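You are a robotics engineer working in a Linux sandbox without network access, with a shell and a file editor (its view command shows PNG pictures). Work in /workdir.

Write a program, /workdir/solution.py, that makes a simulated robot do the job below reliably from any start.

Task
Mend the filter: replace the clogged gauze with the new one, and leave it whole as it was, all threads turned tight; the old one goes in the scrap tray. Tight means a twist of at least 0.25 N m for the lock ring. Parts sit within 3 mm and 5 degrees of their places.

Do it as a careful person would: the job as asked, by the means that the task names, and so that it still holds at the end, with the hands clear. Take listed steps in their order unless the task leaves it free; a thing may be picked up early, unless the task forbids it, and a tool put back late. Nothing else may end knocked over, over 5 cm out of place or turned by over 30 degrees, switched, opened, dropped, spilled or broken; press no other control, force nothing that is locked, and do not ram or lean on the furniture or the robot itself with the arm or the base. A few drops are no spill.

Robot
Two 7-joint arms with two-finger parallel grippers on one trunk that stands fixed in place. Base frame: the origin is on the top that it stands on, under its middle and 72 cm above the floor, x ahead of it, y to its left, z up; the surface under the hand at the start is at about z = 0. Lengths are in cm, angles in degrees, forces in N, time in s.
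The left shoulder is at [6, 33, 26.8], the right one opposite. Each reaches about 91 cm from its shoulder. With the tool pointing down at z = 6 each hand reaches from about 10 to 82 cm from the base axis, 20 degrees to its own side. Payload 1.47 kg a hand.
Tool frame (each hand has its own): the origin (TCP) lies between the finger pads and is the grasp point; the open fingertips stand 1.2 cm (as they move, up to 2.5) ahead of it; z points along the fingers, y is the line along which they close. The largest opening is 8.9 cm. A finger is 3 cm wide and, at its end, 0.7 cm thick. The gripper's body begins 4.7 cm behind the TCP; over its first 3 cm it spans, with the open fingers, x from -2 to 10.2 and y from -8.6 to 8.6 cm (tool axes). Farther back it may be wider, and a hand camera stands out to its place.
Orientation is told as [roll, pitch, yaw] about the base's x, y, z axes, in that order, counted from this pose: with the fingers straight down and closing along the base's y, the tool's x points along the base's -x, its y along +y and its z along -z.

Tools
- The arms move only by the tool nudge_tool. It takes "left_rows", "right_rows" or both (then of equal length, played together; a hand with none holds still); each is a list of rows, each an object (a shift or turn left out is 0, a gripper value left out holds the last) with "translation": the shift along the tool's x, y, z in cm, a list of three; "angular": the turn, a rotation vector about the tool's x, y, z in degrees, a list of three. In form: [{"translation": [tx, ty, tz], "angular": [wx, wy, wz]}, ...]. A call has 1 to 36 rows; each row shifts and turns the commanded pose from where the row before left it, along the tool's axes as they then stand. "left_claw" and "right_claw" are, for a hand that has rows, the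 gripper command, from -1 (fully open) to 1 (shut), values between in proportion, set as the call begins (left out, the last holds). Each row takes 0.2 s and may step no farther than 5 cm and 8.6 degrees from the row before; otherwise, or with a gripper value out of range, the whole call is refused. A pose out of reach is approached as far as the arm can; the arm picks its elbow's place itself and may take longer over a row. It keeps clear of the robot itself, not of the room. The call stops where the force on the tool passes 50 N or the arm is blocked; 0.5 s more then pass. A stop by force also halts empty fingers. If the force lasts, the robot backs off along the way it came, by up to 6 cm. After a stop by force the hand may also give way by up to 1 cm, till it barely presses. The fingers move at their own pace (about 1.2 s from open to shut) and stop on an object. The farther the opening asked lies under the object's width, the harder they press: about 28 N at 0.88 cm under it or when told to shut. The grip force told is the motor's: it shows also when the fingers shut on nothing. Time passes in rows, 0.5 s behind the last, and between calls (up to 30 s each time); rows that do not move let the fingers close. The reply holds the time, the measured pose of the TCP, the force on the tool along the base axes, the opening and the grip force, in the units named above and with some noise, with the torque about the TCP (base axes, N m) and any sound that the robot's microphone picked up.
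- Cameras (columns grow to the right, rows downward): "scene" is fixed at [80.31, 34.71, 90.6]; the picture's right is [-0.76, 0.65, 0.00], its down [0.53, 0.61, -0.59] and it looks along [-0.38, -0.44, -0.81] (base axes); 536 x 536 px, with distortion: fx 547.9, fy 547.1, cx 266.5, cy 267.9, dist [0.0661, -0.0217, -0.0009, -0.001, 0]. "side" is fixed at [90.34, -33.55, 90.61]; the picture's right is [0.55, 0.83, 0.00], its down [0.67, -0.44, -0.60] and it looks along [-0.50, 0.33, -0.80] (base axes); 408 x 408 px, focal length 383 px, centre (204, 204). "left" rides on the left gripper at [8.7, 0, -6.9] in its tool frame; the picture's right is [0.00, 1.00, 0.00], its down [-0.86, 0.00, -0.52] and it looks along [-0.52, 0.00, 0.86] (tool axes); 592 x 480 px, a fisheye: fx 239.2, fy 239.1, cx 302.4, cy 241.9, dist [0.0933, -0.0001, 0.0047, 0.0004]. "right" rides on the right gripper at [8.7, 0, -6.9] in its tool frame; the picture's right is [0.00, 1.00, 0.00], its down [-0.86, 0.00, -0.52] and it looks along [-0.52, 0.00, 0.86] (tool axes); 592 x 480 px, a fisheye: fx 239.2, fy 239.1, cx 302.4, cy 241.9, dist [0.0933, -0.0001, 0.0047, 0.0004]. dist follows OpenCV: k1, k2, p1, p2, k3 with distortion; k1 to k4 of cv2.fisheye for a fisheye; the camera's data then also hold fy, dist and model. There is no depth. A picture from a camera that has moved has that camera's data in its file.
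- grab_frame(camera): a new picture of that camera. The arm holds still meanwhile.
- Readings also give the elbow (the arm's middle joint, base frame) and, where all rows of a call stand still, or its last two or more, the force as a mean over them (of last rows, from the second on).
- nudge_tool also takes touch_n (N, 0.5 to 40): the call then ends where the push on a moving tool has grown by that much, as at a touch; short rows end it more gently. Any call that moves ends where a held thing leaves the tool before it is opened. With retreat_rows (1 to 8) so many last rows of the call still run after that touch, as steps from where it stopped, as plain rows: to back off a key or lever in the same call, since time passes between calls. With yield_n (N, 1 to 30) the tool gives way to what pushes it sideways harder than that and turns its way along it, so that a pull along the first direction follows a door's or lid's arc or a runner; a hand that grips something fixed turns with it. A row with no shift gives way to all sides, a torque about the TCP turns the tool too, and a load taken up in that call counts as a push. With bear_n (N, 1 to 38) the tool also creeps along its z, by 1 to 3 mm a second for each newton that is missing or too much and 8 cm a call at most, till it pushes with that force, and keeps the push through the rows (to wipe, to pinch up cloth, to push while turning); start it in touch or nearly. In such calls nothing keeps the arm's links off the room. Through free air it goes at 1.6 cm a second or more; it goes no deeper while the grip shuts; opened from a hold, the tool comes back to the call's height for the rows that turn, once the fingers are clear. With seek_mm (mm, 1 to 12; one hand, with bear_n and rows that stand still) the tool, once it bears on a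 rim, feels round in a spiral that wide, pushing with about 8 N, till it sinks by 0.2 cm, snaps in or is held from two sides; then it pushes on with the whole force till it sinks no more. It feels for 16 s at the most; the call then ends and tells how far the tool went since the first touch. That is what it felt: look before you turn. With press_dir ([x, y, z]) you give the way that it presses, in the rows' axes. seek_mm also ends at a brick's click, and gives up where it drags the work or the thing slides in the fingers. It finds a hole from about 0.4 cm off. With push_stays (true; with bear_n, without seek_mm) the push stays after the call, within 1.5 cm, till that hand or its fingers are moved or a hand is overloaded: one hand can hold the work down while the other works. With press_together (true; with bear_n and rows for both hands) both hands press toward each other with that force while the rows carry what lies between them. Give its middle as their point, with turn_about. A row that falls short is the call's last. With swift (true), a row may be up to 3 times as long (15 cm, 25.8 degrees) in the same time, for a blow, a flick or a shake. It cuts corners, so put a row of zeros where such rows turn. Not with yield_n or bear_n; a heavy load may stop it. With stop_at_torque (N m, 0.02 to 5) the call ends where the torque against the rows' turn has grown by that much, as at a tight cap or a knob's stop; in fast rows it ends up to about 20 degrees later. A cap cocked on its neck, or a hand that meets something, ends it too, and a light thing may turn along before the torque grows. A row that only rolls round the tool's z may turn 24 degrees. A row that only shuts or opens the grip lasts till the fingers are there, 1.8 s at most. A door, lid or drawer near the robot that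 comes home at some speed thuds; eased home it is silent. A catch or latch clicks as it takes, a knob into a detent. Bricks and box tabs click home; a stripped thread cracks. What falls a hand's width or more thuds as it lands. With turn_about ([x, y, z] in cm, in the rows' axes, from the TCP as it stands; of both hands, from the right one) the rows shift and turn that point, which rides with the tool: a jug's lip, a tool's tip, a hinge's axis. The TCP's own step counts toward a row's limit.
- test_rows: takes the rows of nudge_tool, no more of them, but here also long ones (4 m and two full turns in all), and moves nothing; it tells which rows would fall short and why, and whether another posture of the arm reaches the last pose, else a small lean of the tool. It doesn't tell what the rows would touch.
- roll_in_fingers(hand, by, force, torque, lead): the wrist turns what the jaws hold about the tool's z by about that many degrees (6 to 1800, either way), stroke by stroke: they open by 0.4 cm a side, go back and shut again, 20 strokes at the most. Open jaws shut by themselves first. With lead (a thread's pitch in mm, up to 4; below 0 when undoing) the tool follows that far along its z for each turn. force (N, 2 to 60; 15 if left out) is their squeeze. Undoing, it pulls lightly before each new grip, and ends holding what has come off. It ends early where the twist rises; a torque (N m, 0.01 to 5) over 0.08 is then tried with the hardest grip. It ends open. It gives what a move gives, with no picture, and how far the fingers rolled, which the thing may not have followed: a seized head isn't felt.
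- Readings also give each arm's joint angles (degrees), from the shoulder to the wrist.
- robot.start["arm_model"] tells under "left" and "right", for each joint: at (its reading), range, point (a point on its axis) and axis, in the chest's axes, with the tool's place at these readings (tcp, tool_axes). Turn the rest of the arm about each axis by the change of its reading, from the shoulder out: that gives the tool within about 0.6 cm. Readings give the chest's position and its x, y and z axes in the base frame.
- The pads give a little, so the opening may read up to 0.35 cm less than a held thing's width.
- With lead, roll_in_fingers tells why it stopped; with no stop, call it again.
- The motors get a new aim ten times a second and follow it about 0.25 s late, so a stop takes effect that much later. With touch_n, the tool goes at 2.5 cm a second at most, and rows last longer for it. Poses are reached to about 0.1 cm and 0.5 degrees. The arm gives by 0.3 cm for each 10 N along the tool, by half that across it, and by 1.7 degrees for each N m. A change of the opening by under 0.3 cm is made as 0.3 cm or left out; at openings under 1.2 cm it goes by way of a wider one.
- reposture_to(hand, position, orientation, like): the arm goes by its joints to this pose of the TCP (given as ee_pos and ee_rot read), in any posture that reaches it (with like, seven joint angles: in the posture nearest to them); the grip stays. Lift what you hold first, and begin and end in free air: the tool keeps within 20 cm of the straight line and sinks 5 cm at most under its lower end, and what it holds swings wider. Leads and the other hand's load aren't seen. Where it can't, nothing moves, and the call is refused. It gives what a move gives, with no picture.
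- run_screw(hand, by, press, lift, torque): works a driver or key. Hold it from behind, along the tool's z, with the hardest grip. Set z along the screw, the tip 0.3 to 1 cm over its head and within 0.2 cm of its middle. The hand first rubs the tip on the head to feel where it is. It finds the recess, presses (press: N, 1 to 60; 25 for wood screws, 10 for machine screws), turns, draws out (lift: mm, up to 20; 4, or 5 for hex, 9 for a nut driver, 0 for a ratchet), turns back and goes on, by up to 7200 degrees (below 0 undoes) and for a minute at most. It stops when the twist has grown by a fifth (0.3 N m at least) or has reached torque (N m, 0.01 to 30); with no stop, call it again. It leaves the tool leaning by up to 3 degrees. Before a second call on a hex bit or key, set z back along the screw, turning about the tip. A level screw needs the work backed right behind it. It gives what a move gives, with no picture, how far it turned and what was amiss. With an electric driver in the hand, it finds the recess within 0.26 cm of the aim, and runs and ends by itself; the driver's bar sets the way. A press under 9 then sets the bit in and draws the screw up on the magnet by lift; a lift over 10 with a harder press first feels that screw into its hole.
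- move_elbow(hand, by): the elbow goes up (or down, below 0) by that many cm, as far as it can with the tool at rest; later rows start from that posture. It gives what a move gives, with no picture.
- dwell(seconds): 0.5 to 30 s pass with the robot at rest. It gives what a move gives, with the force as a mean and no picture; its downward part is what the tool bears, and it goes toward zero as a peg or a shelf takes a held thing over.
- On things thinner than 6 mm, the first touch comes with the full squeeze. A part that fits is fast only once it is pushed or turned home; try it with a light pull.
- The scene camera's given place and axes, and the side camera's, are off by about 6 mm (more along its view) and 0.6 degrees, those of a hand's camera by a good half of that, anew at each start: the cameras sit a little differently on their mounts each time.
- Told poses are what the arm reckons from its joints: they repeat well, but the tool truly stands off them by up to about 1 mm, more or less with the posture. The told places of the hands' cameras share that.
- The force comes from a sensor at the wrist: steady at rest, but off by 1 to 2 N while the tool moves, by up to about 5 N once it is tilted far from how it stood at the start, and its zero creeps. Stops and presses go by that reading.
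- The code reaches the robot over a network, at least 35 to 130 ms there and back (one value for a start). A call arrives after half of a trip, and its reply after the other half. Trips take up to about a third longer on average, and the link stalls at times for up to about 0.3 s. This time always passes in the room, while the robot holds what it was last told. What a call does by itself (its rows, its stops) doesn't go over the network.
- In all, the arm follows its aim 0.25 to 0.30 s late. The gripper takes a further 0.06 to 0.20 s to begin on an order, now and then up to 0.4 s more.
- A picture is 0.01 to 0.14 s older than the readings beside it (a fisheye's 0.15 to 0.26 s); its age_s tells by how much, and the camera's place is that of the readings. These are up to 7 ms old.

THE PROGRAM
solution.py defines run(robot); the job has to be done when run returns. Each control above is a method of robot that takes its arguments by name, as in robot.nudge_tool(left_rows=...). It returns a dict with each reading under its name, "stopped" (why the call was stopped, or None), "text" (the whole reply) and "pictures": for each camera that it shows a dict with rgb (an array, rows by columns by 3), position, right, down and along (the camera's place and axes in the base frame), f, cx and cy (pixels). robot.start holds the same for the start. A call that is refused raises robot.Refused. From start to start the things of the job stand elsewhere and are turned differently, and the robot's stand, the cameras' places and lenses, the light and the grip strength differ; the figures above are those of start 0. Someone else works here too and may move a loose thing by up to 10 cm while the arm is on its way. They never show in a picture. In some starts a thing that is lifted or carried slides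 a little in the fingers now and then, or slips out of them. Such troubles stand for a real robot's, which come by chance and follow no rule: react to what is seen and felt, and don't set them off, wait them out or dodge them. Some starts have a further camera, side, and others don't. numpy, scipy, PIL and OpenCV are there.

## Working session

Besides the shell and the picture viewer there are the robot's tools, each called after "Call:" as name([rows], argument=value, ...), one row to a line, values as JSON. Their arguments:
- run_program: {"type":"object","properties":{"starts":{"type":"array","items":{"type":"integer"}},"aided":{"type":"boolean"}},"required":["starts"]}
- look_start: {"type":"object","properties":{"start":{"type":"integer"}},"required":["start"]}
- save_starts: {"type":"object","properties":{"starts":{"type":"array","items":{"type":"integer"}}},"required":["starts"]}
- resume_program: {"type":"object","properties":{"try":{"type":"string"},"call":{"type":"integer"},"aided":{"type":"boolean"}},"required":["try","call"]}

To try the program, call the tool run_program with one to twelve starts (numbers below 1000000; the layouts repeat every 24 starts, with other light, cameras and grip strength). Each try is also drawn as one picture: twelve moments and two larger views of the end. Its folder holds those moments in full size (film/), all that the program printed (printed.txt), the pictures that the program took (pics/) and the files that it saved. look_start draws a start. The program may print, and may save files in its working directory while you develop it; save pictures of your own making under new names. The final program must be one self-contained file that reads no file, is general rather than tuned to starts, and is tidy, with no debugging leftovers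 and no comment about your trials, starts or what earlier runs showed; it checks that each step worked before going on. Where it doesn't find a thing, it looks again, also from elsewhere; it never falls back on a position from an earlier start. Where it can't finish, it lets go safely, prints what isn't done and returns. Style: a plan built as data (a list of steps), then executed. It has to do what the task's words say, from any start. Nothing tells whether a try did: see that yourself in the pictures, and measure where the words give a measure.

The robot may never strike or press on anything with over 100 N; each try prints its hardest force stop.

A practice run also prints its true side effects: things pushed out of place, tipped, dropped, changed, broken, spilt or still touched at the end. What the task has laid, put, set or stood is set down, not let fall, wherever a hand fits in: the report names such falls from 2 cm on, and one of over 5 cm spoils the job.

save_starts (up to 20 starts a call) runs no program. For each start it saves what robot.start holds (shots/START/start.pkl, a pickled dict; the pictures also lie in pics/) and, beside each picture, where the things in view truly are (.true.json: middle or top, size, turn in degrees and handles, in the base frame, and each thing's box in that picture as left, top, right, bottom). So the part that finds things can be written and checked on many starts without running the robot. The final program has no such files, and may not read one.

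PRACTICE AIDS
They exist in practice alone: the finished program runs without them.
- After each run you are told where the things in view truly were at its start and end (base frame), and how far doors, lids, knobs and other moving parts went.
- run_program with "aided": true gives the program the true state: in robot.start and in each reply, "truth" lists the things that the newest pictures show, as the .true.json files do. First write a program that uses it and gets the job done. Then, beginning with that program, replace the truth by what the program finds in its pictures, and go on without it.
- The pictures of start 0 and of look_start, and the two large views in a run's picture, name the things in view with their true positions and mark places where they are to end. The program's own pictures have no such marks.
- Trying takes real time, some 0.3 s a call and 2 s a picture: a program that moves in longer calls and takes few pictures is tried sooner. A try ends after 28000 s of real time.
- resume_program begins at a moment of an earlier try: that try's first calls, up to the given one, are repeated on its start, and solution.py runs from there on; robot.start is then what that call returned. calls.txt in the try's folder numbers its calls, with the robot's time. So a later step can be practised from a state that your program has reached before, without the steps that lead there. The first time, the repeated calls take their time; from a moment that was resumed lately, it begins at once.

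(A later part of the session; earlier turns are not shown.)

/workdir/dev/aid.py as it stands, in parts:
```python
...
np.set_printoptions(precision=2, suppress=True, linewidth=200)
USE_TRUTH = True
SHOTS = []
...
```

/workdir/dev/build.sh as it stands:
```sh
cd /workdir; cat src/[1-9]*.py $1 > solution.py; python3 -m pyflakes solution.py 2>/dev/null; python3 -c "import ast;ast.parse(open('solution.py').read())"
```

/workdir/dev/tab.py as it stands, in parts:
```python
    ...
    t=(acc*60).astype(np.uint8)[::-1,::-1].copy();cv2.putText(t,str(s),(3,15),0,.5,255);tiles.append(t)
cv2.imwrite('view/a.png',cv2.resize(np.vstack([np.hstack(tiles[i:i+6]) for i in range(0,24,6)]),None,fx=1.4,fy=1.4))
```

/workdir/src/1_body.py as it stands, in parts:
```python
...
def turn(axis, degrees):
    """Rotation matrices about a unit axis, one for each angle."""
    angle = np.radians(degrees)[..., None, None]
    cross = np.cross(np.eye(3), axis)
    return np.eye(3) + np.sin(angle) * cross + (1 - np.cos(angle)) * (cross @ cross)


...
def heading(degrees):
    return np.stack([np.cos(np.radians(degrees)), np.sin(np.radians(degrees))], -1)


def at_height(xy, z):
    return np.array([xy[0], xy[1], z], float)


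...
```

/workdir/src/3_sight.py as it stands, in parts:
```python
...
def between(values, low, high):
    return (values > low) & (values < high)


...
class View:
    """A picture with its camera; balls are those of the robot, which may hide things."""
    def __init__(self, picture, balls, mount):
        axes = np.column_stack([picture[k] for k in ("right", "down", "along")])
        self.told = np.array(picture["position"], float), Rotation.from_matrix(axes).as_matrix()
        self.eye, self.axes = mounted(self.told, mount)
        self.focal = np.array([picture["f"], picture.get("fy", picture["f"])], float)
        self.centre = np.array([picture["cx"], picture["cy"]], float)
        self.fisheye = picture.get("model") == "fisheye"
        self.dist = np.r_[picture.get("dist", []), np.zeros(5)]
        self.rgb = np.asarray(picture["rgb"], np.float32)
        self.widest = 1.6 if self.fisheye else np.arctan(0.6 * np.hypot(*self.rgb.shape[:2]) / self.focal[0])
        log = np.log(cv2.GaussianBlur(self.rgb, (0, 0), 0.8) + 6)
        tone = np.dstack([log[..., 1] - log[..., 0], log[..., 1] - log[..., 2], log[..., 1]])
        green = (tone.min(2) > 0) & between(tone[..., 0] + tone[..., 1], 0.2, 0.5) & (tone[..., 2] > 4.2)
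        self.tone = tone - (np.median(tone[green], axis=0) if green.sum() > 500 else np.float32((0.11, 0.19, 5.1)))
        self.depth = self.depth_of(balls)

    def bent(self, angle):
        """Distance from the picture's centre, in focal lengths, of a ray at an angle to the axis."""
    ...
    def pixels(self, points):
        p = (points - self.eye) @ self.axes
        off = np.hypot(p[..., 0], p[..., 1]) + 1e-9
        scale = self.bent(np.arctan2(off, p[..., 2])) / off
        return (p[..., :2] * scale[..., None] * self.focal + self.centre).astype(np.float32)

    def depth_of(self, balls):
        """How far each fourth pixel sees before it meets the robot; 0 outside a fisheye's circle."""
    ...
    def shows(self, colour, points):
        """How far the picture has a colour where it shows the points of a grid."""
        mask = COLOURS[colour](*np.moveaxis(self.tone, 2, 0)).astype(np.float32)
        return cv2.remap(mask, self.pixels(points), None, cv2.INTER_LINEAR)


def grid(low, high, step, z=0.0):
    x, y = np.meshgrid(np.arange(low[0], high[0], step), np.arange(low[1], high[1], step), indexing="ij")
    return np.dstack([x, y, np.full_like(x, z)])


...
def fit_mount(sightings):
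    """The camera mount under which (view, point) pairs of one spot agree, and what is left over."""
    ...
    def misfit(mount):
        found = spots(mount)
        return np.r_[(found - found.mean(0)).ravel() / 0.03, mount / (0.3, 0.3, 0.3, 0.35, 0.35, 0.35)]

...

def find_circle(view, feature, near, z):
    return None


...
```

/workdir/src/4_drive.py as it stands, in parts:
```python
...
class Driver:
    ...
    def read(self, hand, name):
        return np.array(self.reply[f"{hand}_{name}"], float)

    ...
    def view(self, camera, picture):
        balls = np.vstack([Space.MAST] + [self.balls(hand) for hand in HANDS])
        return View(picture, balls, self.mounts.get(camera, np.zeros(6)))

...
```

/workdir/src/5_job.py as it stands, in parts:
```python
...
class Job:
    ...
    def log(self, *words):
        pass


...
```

View /workdir/runs/023_start0/film.png

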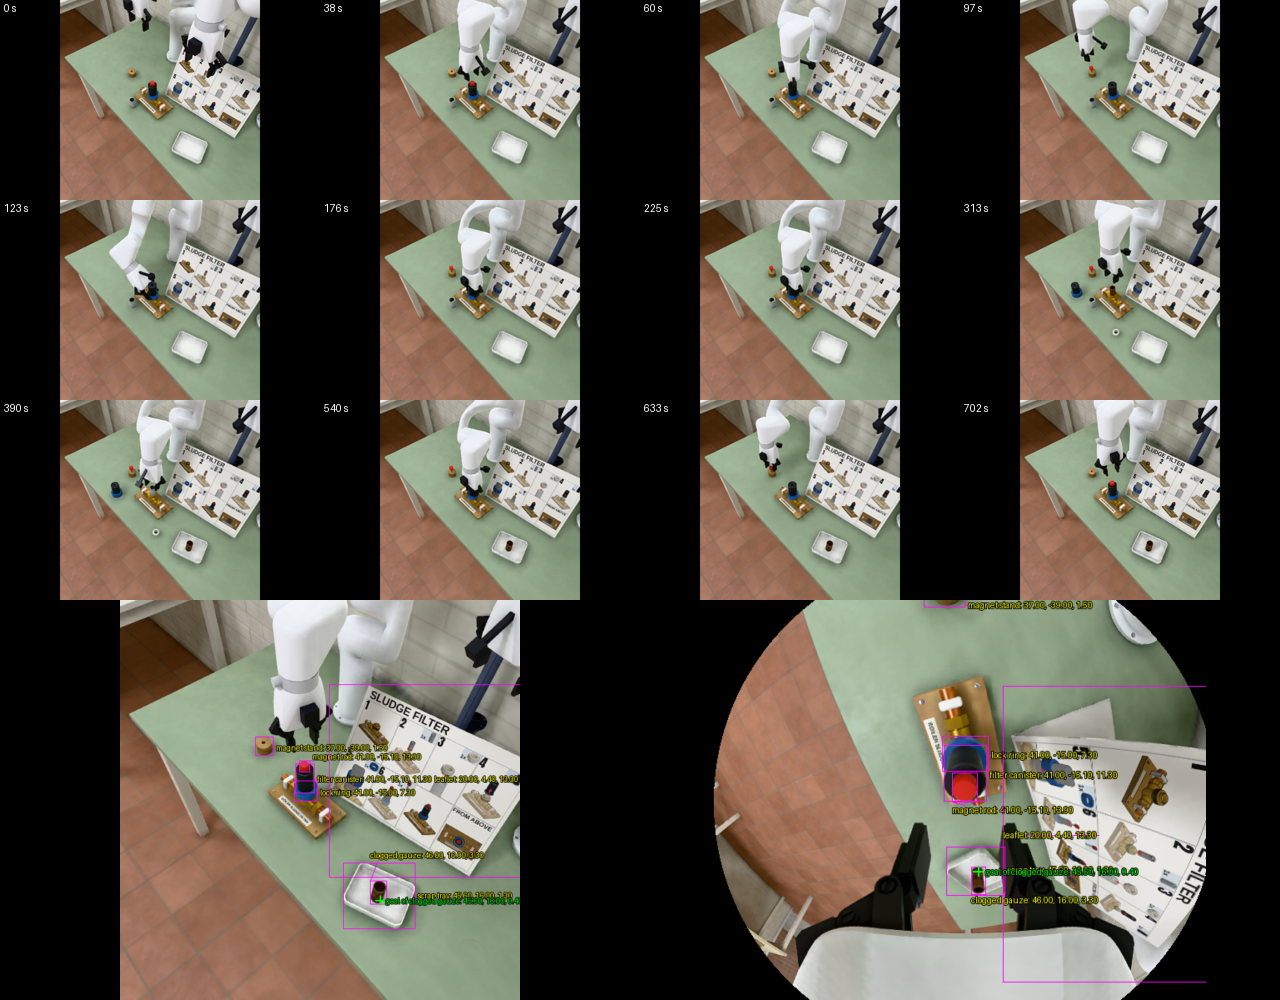

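```bash
cd /workdir && cat > dev/rect.py <<'E'
import sys,pickle; sys.path.insert(0,'/workdir')
import numpy as np, cv2
exec(open('/workdir/src/1_body.py').read()+open('/workdir/src/2_room.py').read()+open('/workdir/src/3_sight.py').read())
S=[s for s in pickle.load(open(sys.argv[1]+'/shots.pkl','rb')) if s['kind']=='measure']
feats=sys.argv[2].split(',') if len(sys.argv)>2 else None
ims=[]
for s in S:
    if feats and s['feature'] not in feats: continue
    v=View(s['pic'],s['balls'],np.zeros(6)); c=s['true'][:2] if s['true'] is not None else s['xy']
    p=grid(c-4,c+4,0.025,s['top'])
    im=cv2.remap(v.rgb,v.pixels(p),None,cv2.INTER_CUBIC).clip(0,255)
    im=(255*(im/255)**0.7).astype(np.uint8)[:320,:320,::-1].copy()
    for k in range(0,320,40): cv2.line(im,(k,314),(k,320),(0,255,255),1); cv2.line(im,(0,k),(5,k),(0,255,255),1)
    cv2.putText(im,'%s %d'%(s['feature'],s['n']),(8,16),0,0.5,(0,255,255),1); ims.append(im)
c=5
while len(ims)%c: ims.append(np.zeros_like(ims[0]))
cv2.imwrite('view/a.png',np.vstack([np.hstack(ims[i:i+c]) for i in range(0,len(ims),c)][:4]))
E
python3 dev/rect.py runs/023_start0 stand,canister,baffle,gauze,cup
```

```text
(no output)
```

View /workdir/view/a.png

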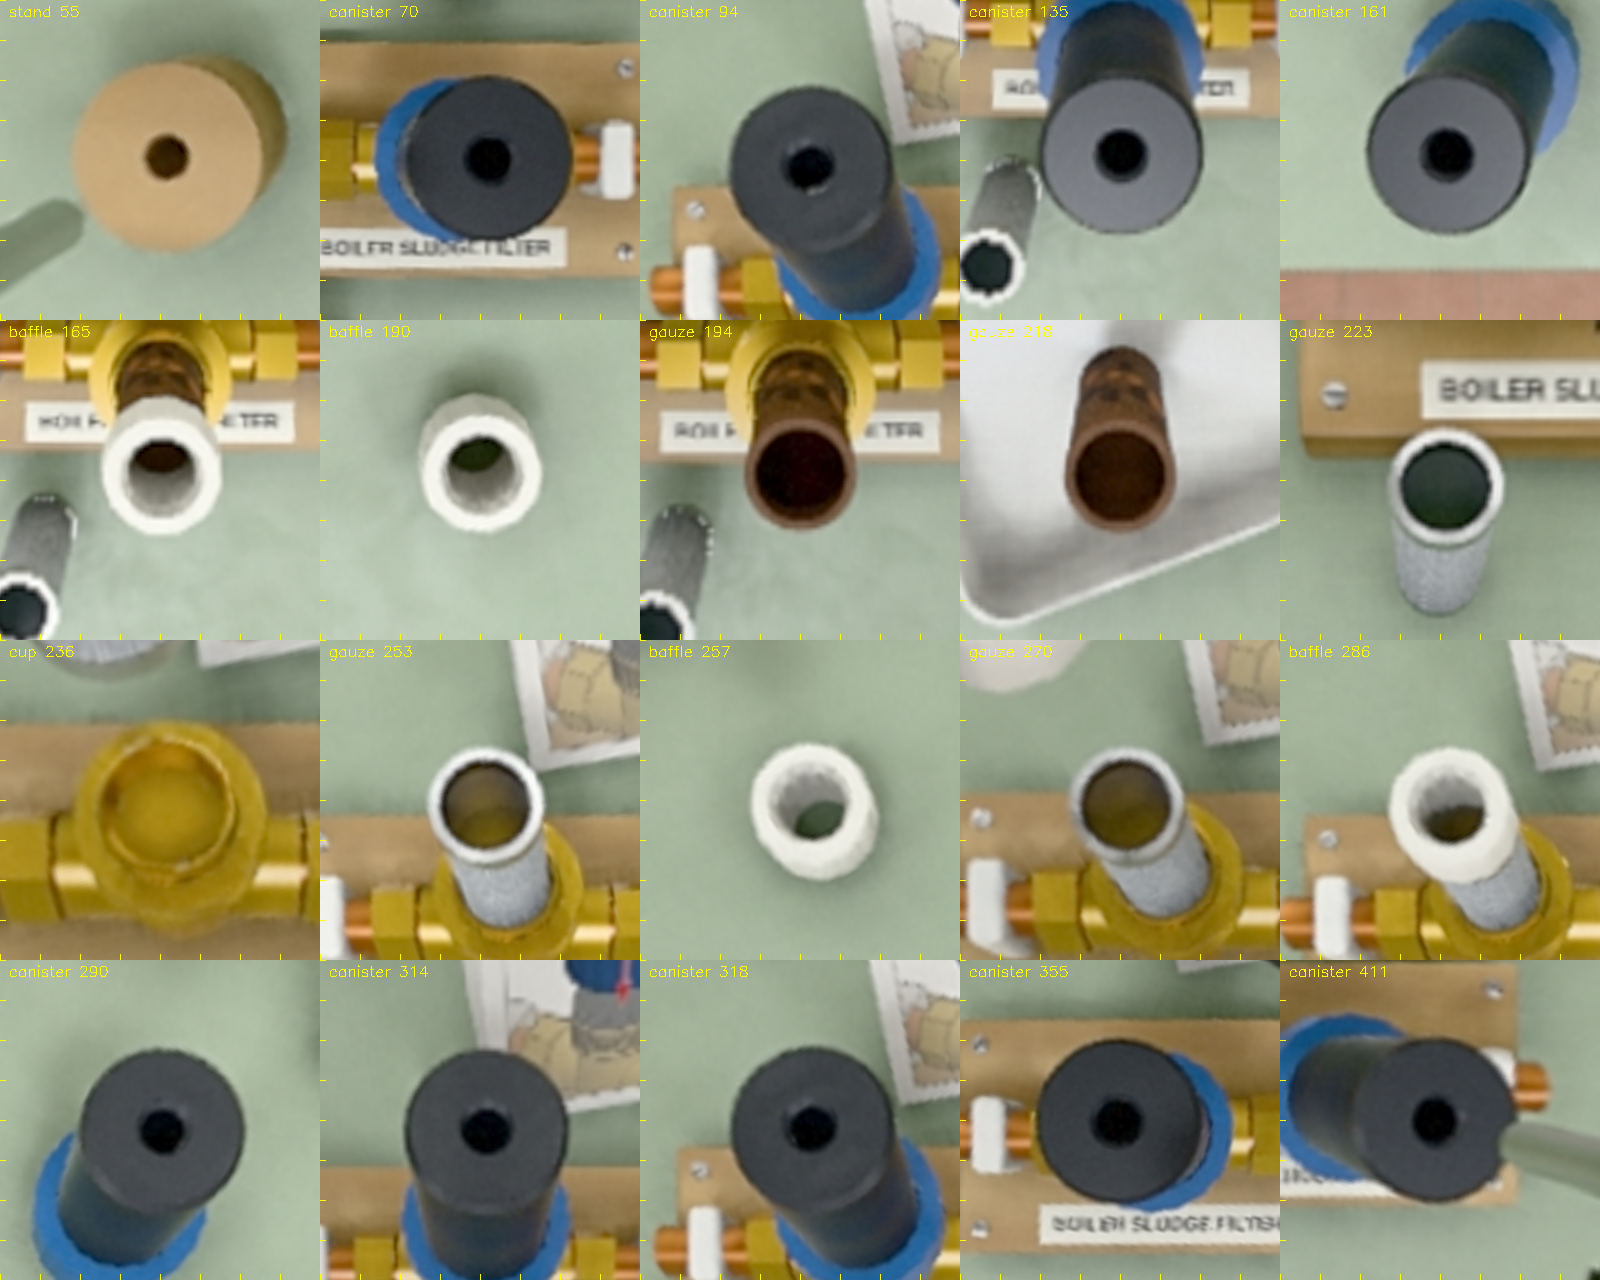

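```bash
cd /workdir && python3 dev/rect.py runs/023_start0 knob && cat > dev/prof.py <<'E'
import sys,pickle
import numpy as np, cv2
exec(open('/workdir/src/1_body.py').read()+open('/workdir/src/2_room.py').read()+open('/workdir/src/3_sight.py').read())
S=pickle.load(open('runs/023_start0/shots.pkl','rb'))
ims=[]
for s in S:
    if s['kind']=='held':
        im=np.asarray(s['pic']['rgb'])[150:420,190:420,::-1]
        ims.append(cv2.resize((255*(im/255)**0.7).astype(np.uint8),None,fx=2,fy=2,interpolation=cv2.INTER_CUBIC))
c=4
while len(ims)%c: ims.append(np.zeros_like(ims[0]))
cv2.imwrite('view/b.png',np.vstack([np.hstack(ims[i:i+c]) for i in range(0,len(ims),c)][:4]))
E
python3 dev/prof.py
```

```text
(no output)
```

View /workdir/view/a.png

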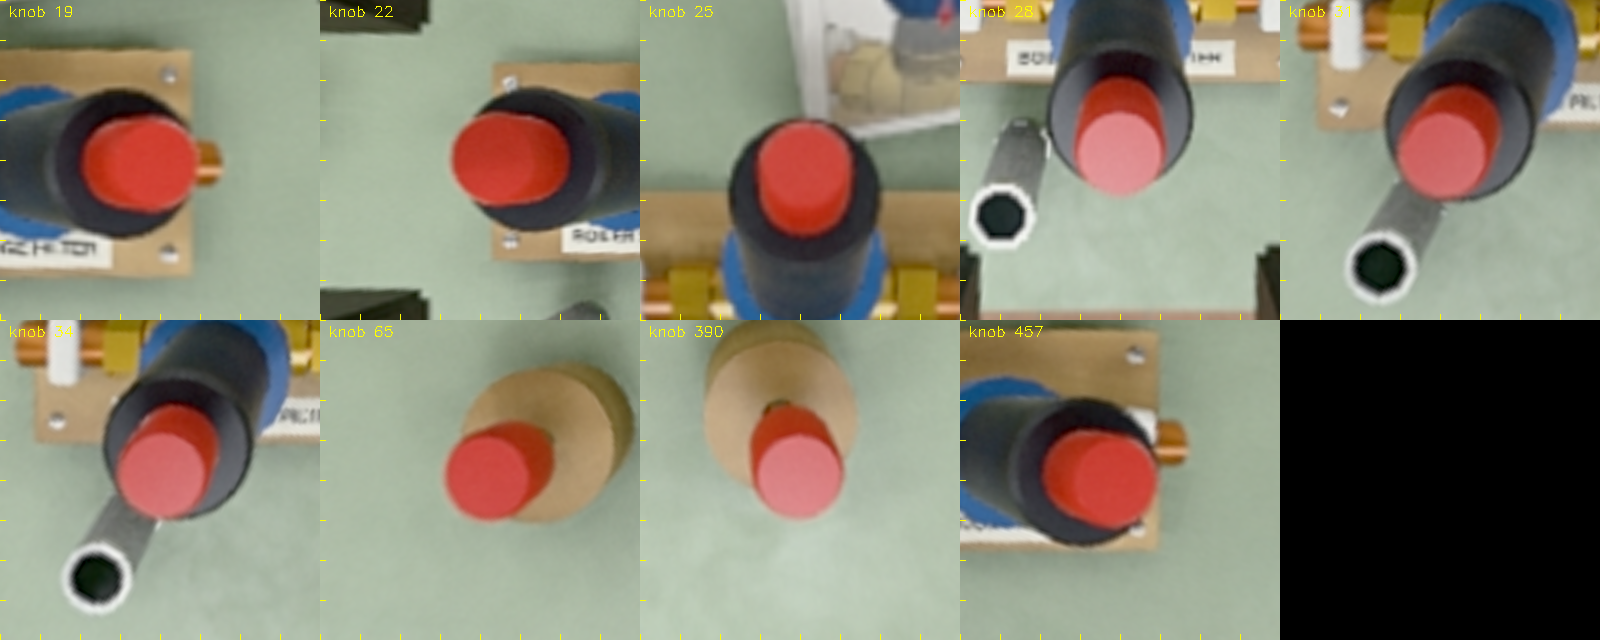

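View /workdir/view/b.png

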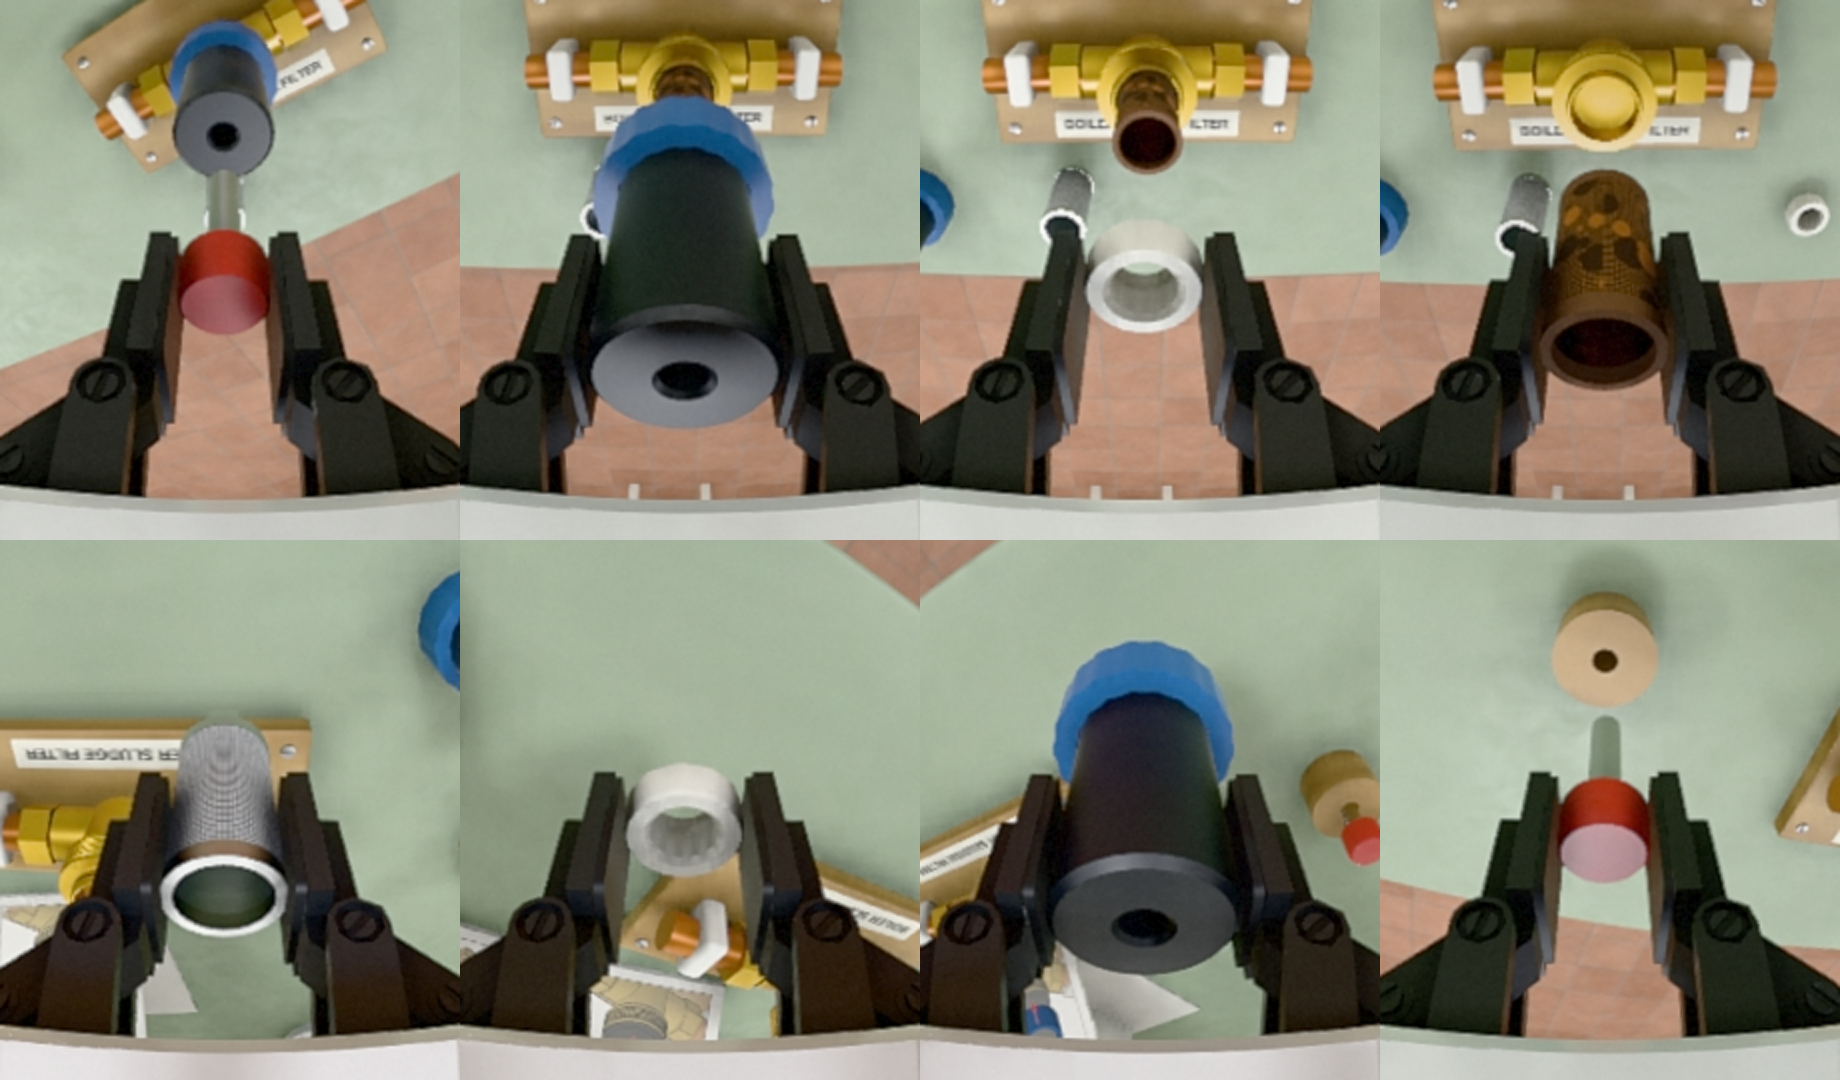

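```bash
cd /workdir && python3 - <<'E'
p='src/3_sight.py'; s=open(p).read()
s=s.replace('''        self.depth = self.depth_of(balls)
''','''        self.depth = self.depth_of(balls)
        self.shades = np.log(self.rgb + 25)
''')
s=s.replace('''def grid(low, high''','''    def edge_strength(self, points, tangents, blur):
        """How clearly the picture has an edge along the tangent at each point of a grid, up to 1."""
        at = self.pixels(points)
        along = self.pixels(points + 0.05 * tangents) - at
        along *= blur / (np.linalg.norm(along, axis=-1, keepdims=True) + 1e-9)
        shades = cv2.GaussianBlur(self.shades, (0, 0), 0.8 * blur)
        strengths = []
        for way in (along[..., ::-1] * np.float32((1, -1)), along):
            before, after = [cv2.remap(shades, at + side * way, None, cv2.INTER_CUBIC) for side in (-1, 1)]
            change = np.linalg.norm(after - before, axis=-1)
            strengths.append(change / (change + 0.2))
        return strengths[0] - strengths[1]


def grid(low, high''').replace("(points), None, cv2.INTER_LINEAR)\n\n\n    def edge","(points), None, cv2.INTER_LINEAR)\n\n    def edge")
s=s.replace('''def find_circle(view, feature, near, z):
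    return None
''','''# Round things as cylinders (radius, top, bottom), from the middle of their top; a hole's rim has no length.
SHAPES = {
    "knob": [(1.17, 0, -1.7)],
    "rod": [(1.17, 0, -1.7), (0.4, -1.7, -6.1)],
    "canister": [(0.6, 0, 0), (1.97, 0, 0), (2.14, -0.2, -5.0)],
    "baffle": [(0.93, 0, 0), (1.53, 0, -1.1)],
    "gauze": [(1.13, 0, 0), (1.42, 0, -4.5)],
    "stand": [(0.53, 0, 0), (2.38, 0, -3.0)],
    "cup": [(1.58, 0, 0)],
}


def outline(shape, eye):
    """Points and tangents of the edges of a shape that an eye sees, all in the shape's frame."""
    facing, distance = np.degrees(np.arctan2(eye[1], eye[0])), np.hypot(eye[0], eye[1])
    edges = []
    for radius, top, bottom in shape:
        half = np.degrees(np.arccos(min(radius / distance, 1)))
        edges += [(angle, radius, top, 1) for angle in np.arange(0, 360, 6)]
        if bottom < top and half > 0:
            edges += [(facing + angle, radius, bottom, 1) for angle in np.arange(-half, half, 9)]
            edges += [(facing + side * half, radius, z, 0) for side in (-1, 1) for z in np.arange(bottom, top, 0.3)]
    angle, radius, z, rim = np.array(edges, float).T
    points = np.c_[radius[:, None] * heading(angle), z]
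    tangents = np.c_[rim[:, None] * heading(angle + 90), 1 - rim]
    rays = points + np.linspace(0.01, 0.6, 60)[:, None, None] * (eye - points)
    hidden = sum(between(rays[..., 2], bottom, top) & (np.hypot(rays[..., 0], rays[..., 1]) < radius - 0.02)
                 for radius, top, bottom in shape).any(0)
    return points[~hidden], tangents[~hidden]


def fit_outline(view, shape, top, ways, reach, hinge=None):
    """Shift an upright shape along two ways, and tilt it about a hinge through its top, till it fits the picture.

    Returns the middle of its top, its axes and how well it fits, up to 1."""
    def scores(tops, tilt, blur):
        axes = np.eye(3) if hinge is None else turn(hinge, tilt)
        points, tangents = outline(shape, (view.eye - tops.mean(0)) @ axes)
        return view.edge_strength(tops[:, None] + points @ axes.T, tangents @ axes.T, blur).mean(1)

    tilt, stages = 0.0, [(reach, 0.12, 3.0, 1.6), (0.36, 0.06, 1.5, 1.0), (0.1, 0.02, 0.5, 0.8)]
    for span, step, tilt_step, blur in stages:
        tops = top + grid((-span, -span), (span + 1e-6, span + 1e-6), step).reshape(-1, 3)[:, :2] @ ways
        tilts = [0.0] if hinge is None else tilt + tilt_step * np.arange(-4, 5)
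        table = np.array([scores(tops, t, blur) for t in tilts])
        row, column = np.unravel_index(table.argmax(), table.shape)
        top, tilt = tops[column], tilts[row]
    return top, np.eye(3) if hinge is None else turn(hinge, tilt), table.max()


def find_circle(view, feature, near, z):
    top, _, score = fit_outline(view, SHAPES[feature], at_height(near, z), np.eye(3)[:2], 3.0)
    return top[:2] if score > 0.1 else None
''')
open(p,'w').write(s)
E
cat > dev/t3.py <<'E'
import sys,pickle,time
import numpy as np, cv2
exec(''.join(open('/workdir/src/'+f).read() for f in ('1_body.py','2_room.py','3_sight.py')))
np.set_printoptions(precision=2,suppress=True,linewidth=200)
S=[s for s in pickle.load(open(sys.argv[1]+'/shots.pkl','rb')) if s['kind']=='measure']
mount=np.zeros(6)
for rnd in range(2):
    ims=[]; sight=[]
    for s in S:
        v=View(s['pic'],s['balls'],mount); t=time.time()
        top,ax,sc=fit_outline(v,SHAPES[s['feature']],at_height(s['xy']+(1.3,-0.9),s['top']),np.eye(3)[:2],3.0)
        e=top[:2]-s['true'][:2]; R=s['pose'][1]
        if rnd: print(s['n'],s['feature'],'err',e,'tool',np.array([e@R[:2,0],e@R[:2,1]]),'score %.2f'%sc,'%.2fs'%(time.time()-t))
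        if len(sight)<5: sight.append((v,top))
        p,_=outline(SHAPES[s['feature']],v.eye-top); c=v.pixels(top).round().astype(int)
        im=cv2.resize(v.rgb[c[1]-50:c[1]+50,c[0]-50:c[0]+50,::-1],None,fx=3,fy=3,interpolation=cv2.INTER_CUBIC).clip(0,255).astype(np.uint8)
        for q in (v.pixels(p+top)-c+50.5)*3-0.5: cv2.circle(im,tuple(int(round(k)) for k in q),1,(0,255,0),-1)
        cv2.putText(im,'%s %d'%(s['feature'],s['n']),(8,16),0,0.5,(0,255,255),1); ims.append(im)
    if not rnd:
        mount,left=fit_mount(sight); print(mount,left)
c=6
while len(ims)%c: ims.append(np.zeros_like(ims[0]))
cv2.imwrite('view/a.png',np.vstack([np.hstack(ims[i:i+c]) for i in range(0,len(ims),c)]))
E
python3 dev/t3.py runs/023_start0
```

```text
[ 0.09  0.29 -0.56  0.28 -0.09 -0.04] 0.13834593650225813
19 knob err [ 0.04 -0.06] tool [ 0.06 -0.04] score 0.38 0.07s
22 knob err [0.   0.12] tool [ 0.12 -0.  ] score 0.40 0.07s
25 knob err [0.   0.06] tool [ 0.   -0.06] score 0.45 0.06s
28 knob err [0.08 0.1 ] tool [-0.08  0.1 ] score 0.39 0.07s
31 knob err [0.02 0.  ] tool [-0.02  0.01] score 0.43 0.07s
34 knob err [ 0.02 -0.02] tool [-0.03 -0.01] score 0.40 0.06s
55 stand err [0.   0.12] tool [0.1  0.06] score 0.48 0.12s
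65 knob err [0.08 0.04] tool [-0.01  0.09] score 0.46 0.07s
70 canister err [ 0.02 -0.02] tool [-0.01  0.02] score 0.41 0.17s
94 canister err [0.02 0.1 ] tool [ 0.07 -0.08] score 0.41 0.18s
135 canister err [0.08 0.06] tool [-0.08  0.06] score 0.45 0.18s
161 canister err [0.02 0.14] tool [0.05 0.13] score 0.48 0.18s
165 baffle err [0.02 0.12] tool [-0.02  0.12] score 0.46 0.11s
190 baffle err [-0.08  0.14] tool [0.04 0.16] score 0.49 0.11s
194 gauze err [0.02 0.08] tool [-0.02  0.08] score 0.49 0.13s
218 gauze err [0.08 0.08] tool [-0.08  0.08] score 0.52 0.13s
223 gauze err [-0.04  0.12] tool [-0.04 -0.12] score 0.45 0.12s
236 cup err [ 0.08 -0.02] tool [0.07 0.04] score 0.35 0.05s
253 gauze err [-0.04  0.  ] tool [-0.04 -0.01] score 0.51 0.13s
257 baffle err [0.02 0.14] tool [ 0.09 -0.11] score 0.50 0.10s
270 gauze err [-0.02  0.  ] tool [-0.02 -0.01] score 0.46 0.11s
286 baffle err [0.12 0.12] tool [ 0.16 -0.04] score 0.48 0.11s
290 canister err [0.04 0.12] tool [-0.03 -0.12] score 0.43 0.17s
314 canister err [0.06 0.08] tool [ 0.06 -0.08] score 0.41 0.19s
318 canister err [0.06 0.12] tool [ 0.11 -0.07] score 0.41 0.18s
355 canister err [0.04 0.18] tool [-0.13  0.01] score 0.45 0.17s
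390 knob err [0.06 0.08] tool [-0.08  0.06] score 0.42 0.07s
411 canister err [0.   0.06] tool [-0.06  0.02] score 0.38 0.18s
457 knob err [-0.02  0.02] tool [-0.01  0.02] score 0.40 0.06s
```

View /workdir/view/a.png

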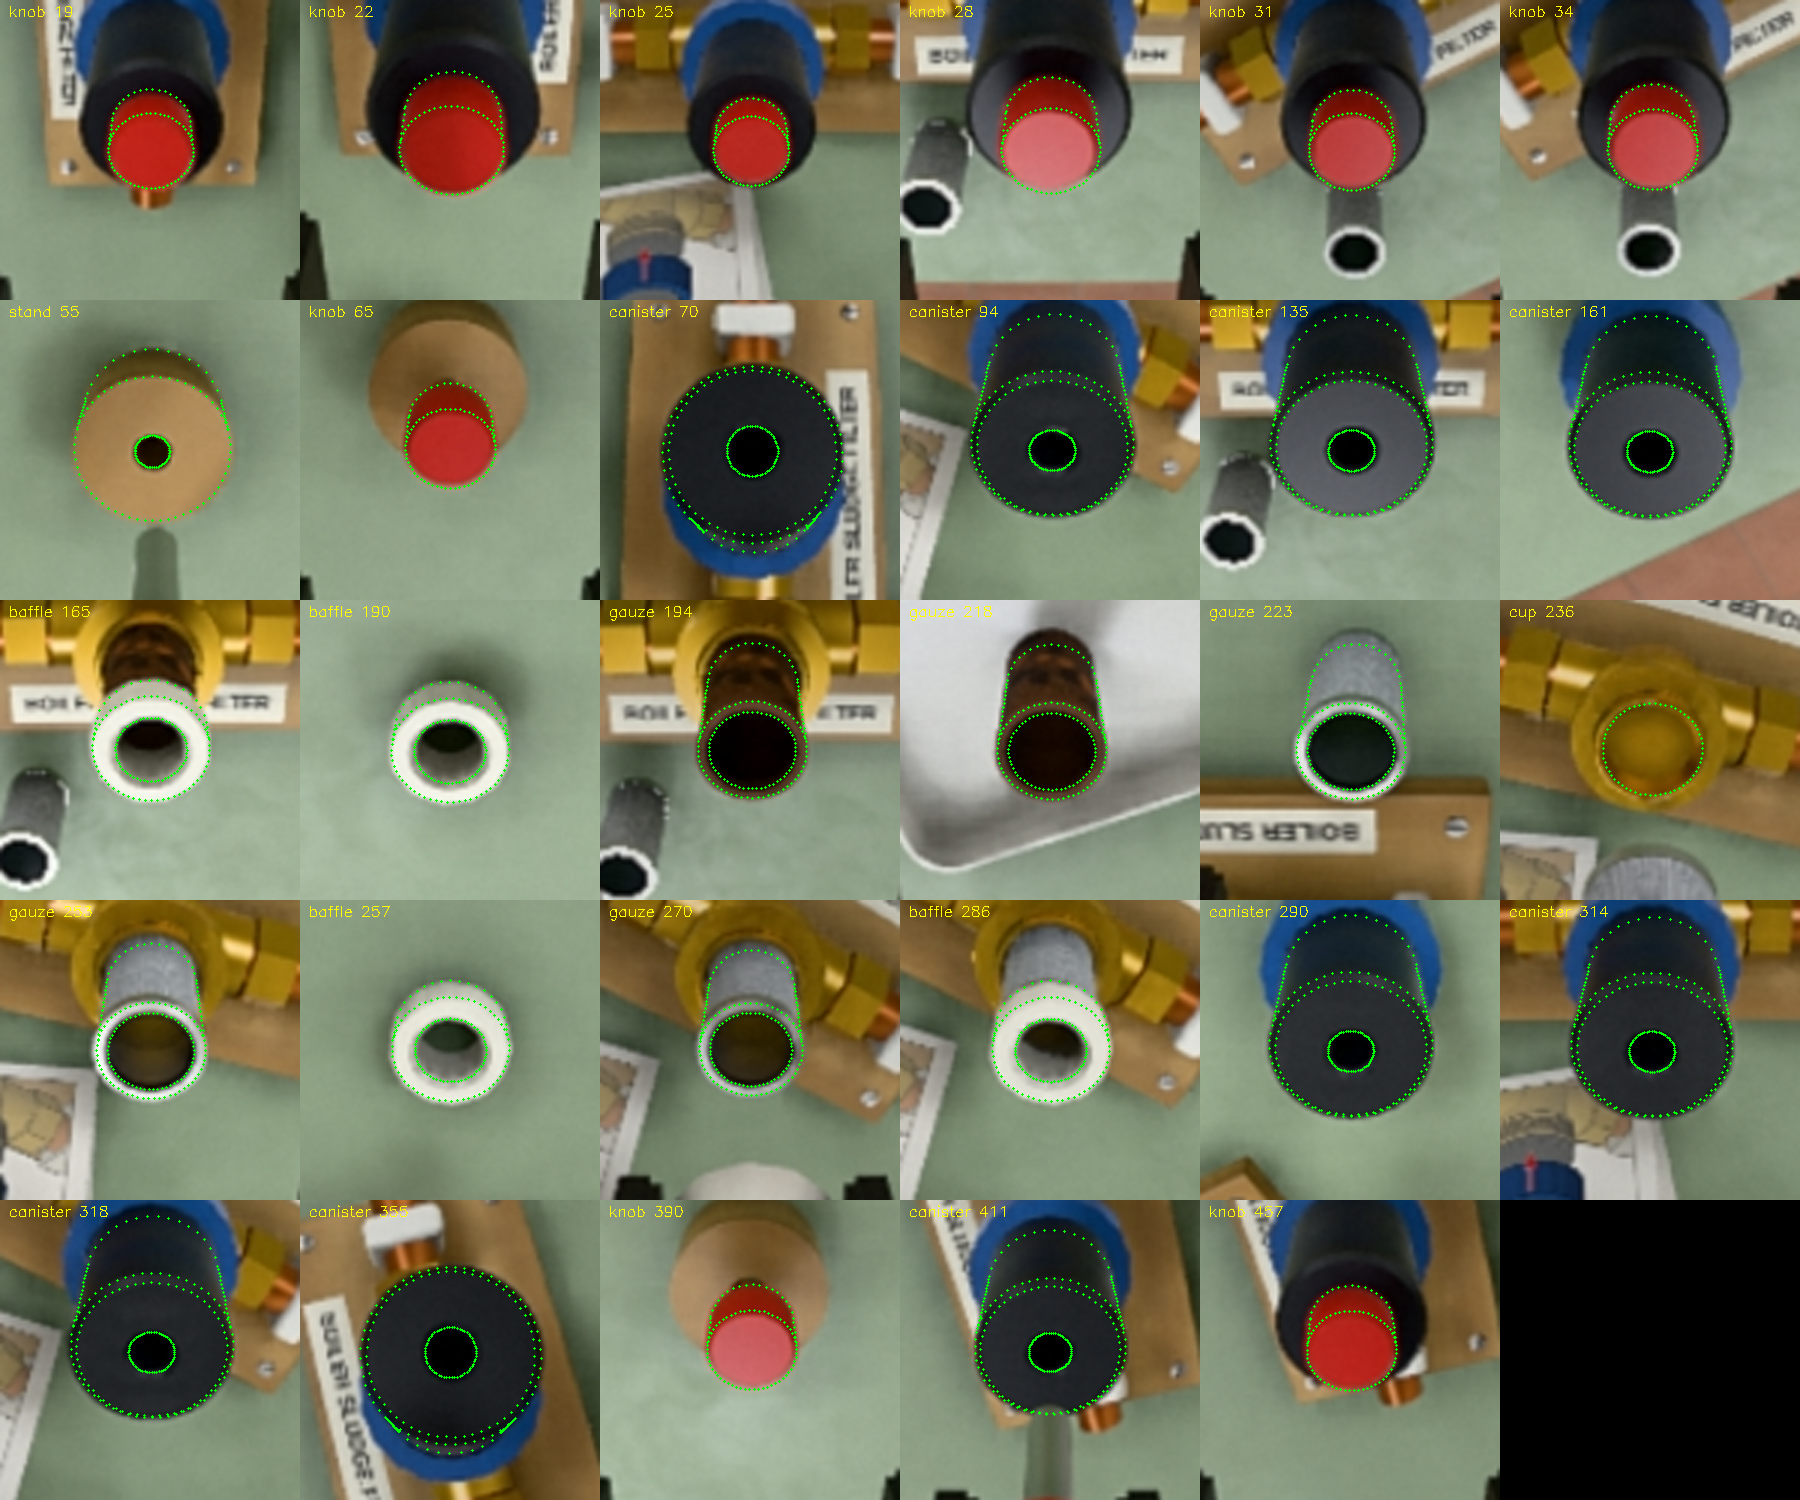

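```bash
cd /workdir && sed -i 's/(2.14, -0.2, -5.0)/(2.14, -0.2, -6.6)/; s/(1.42, 0, -4.5)/(1.42, 0, -5.8)/; s/mount \/ (0.3, 0.3, 0.3, 0.35/mount \/ (0.25, 0.25, 0.45, 0.35/; s/ravel() \/ 0.03/ravel() \/ 0.04/' src/3_sight.py && sed -i 's/^USE_TRUTH = True/USE_TRUTH = False/' dev/aid.py && sh dev/build.sh dev/aid.py
```

```text
(no output)
```

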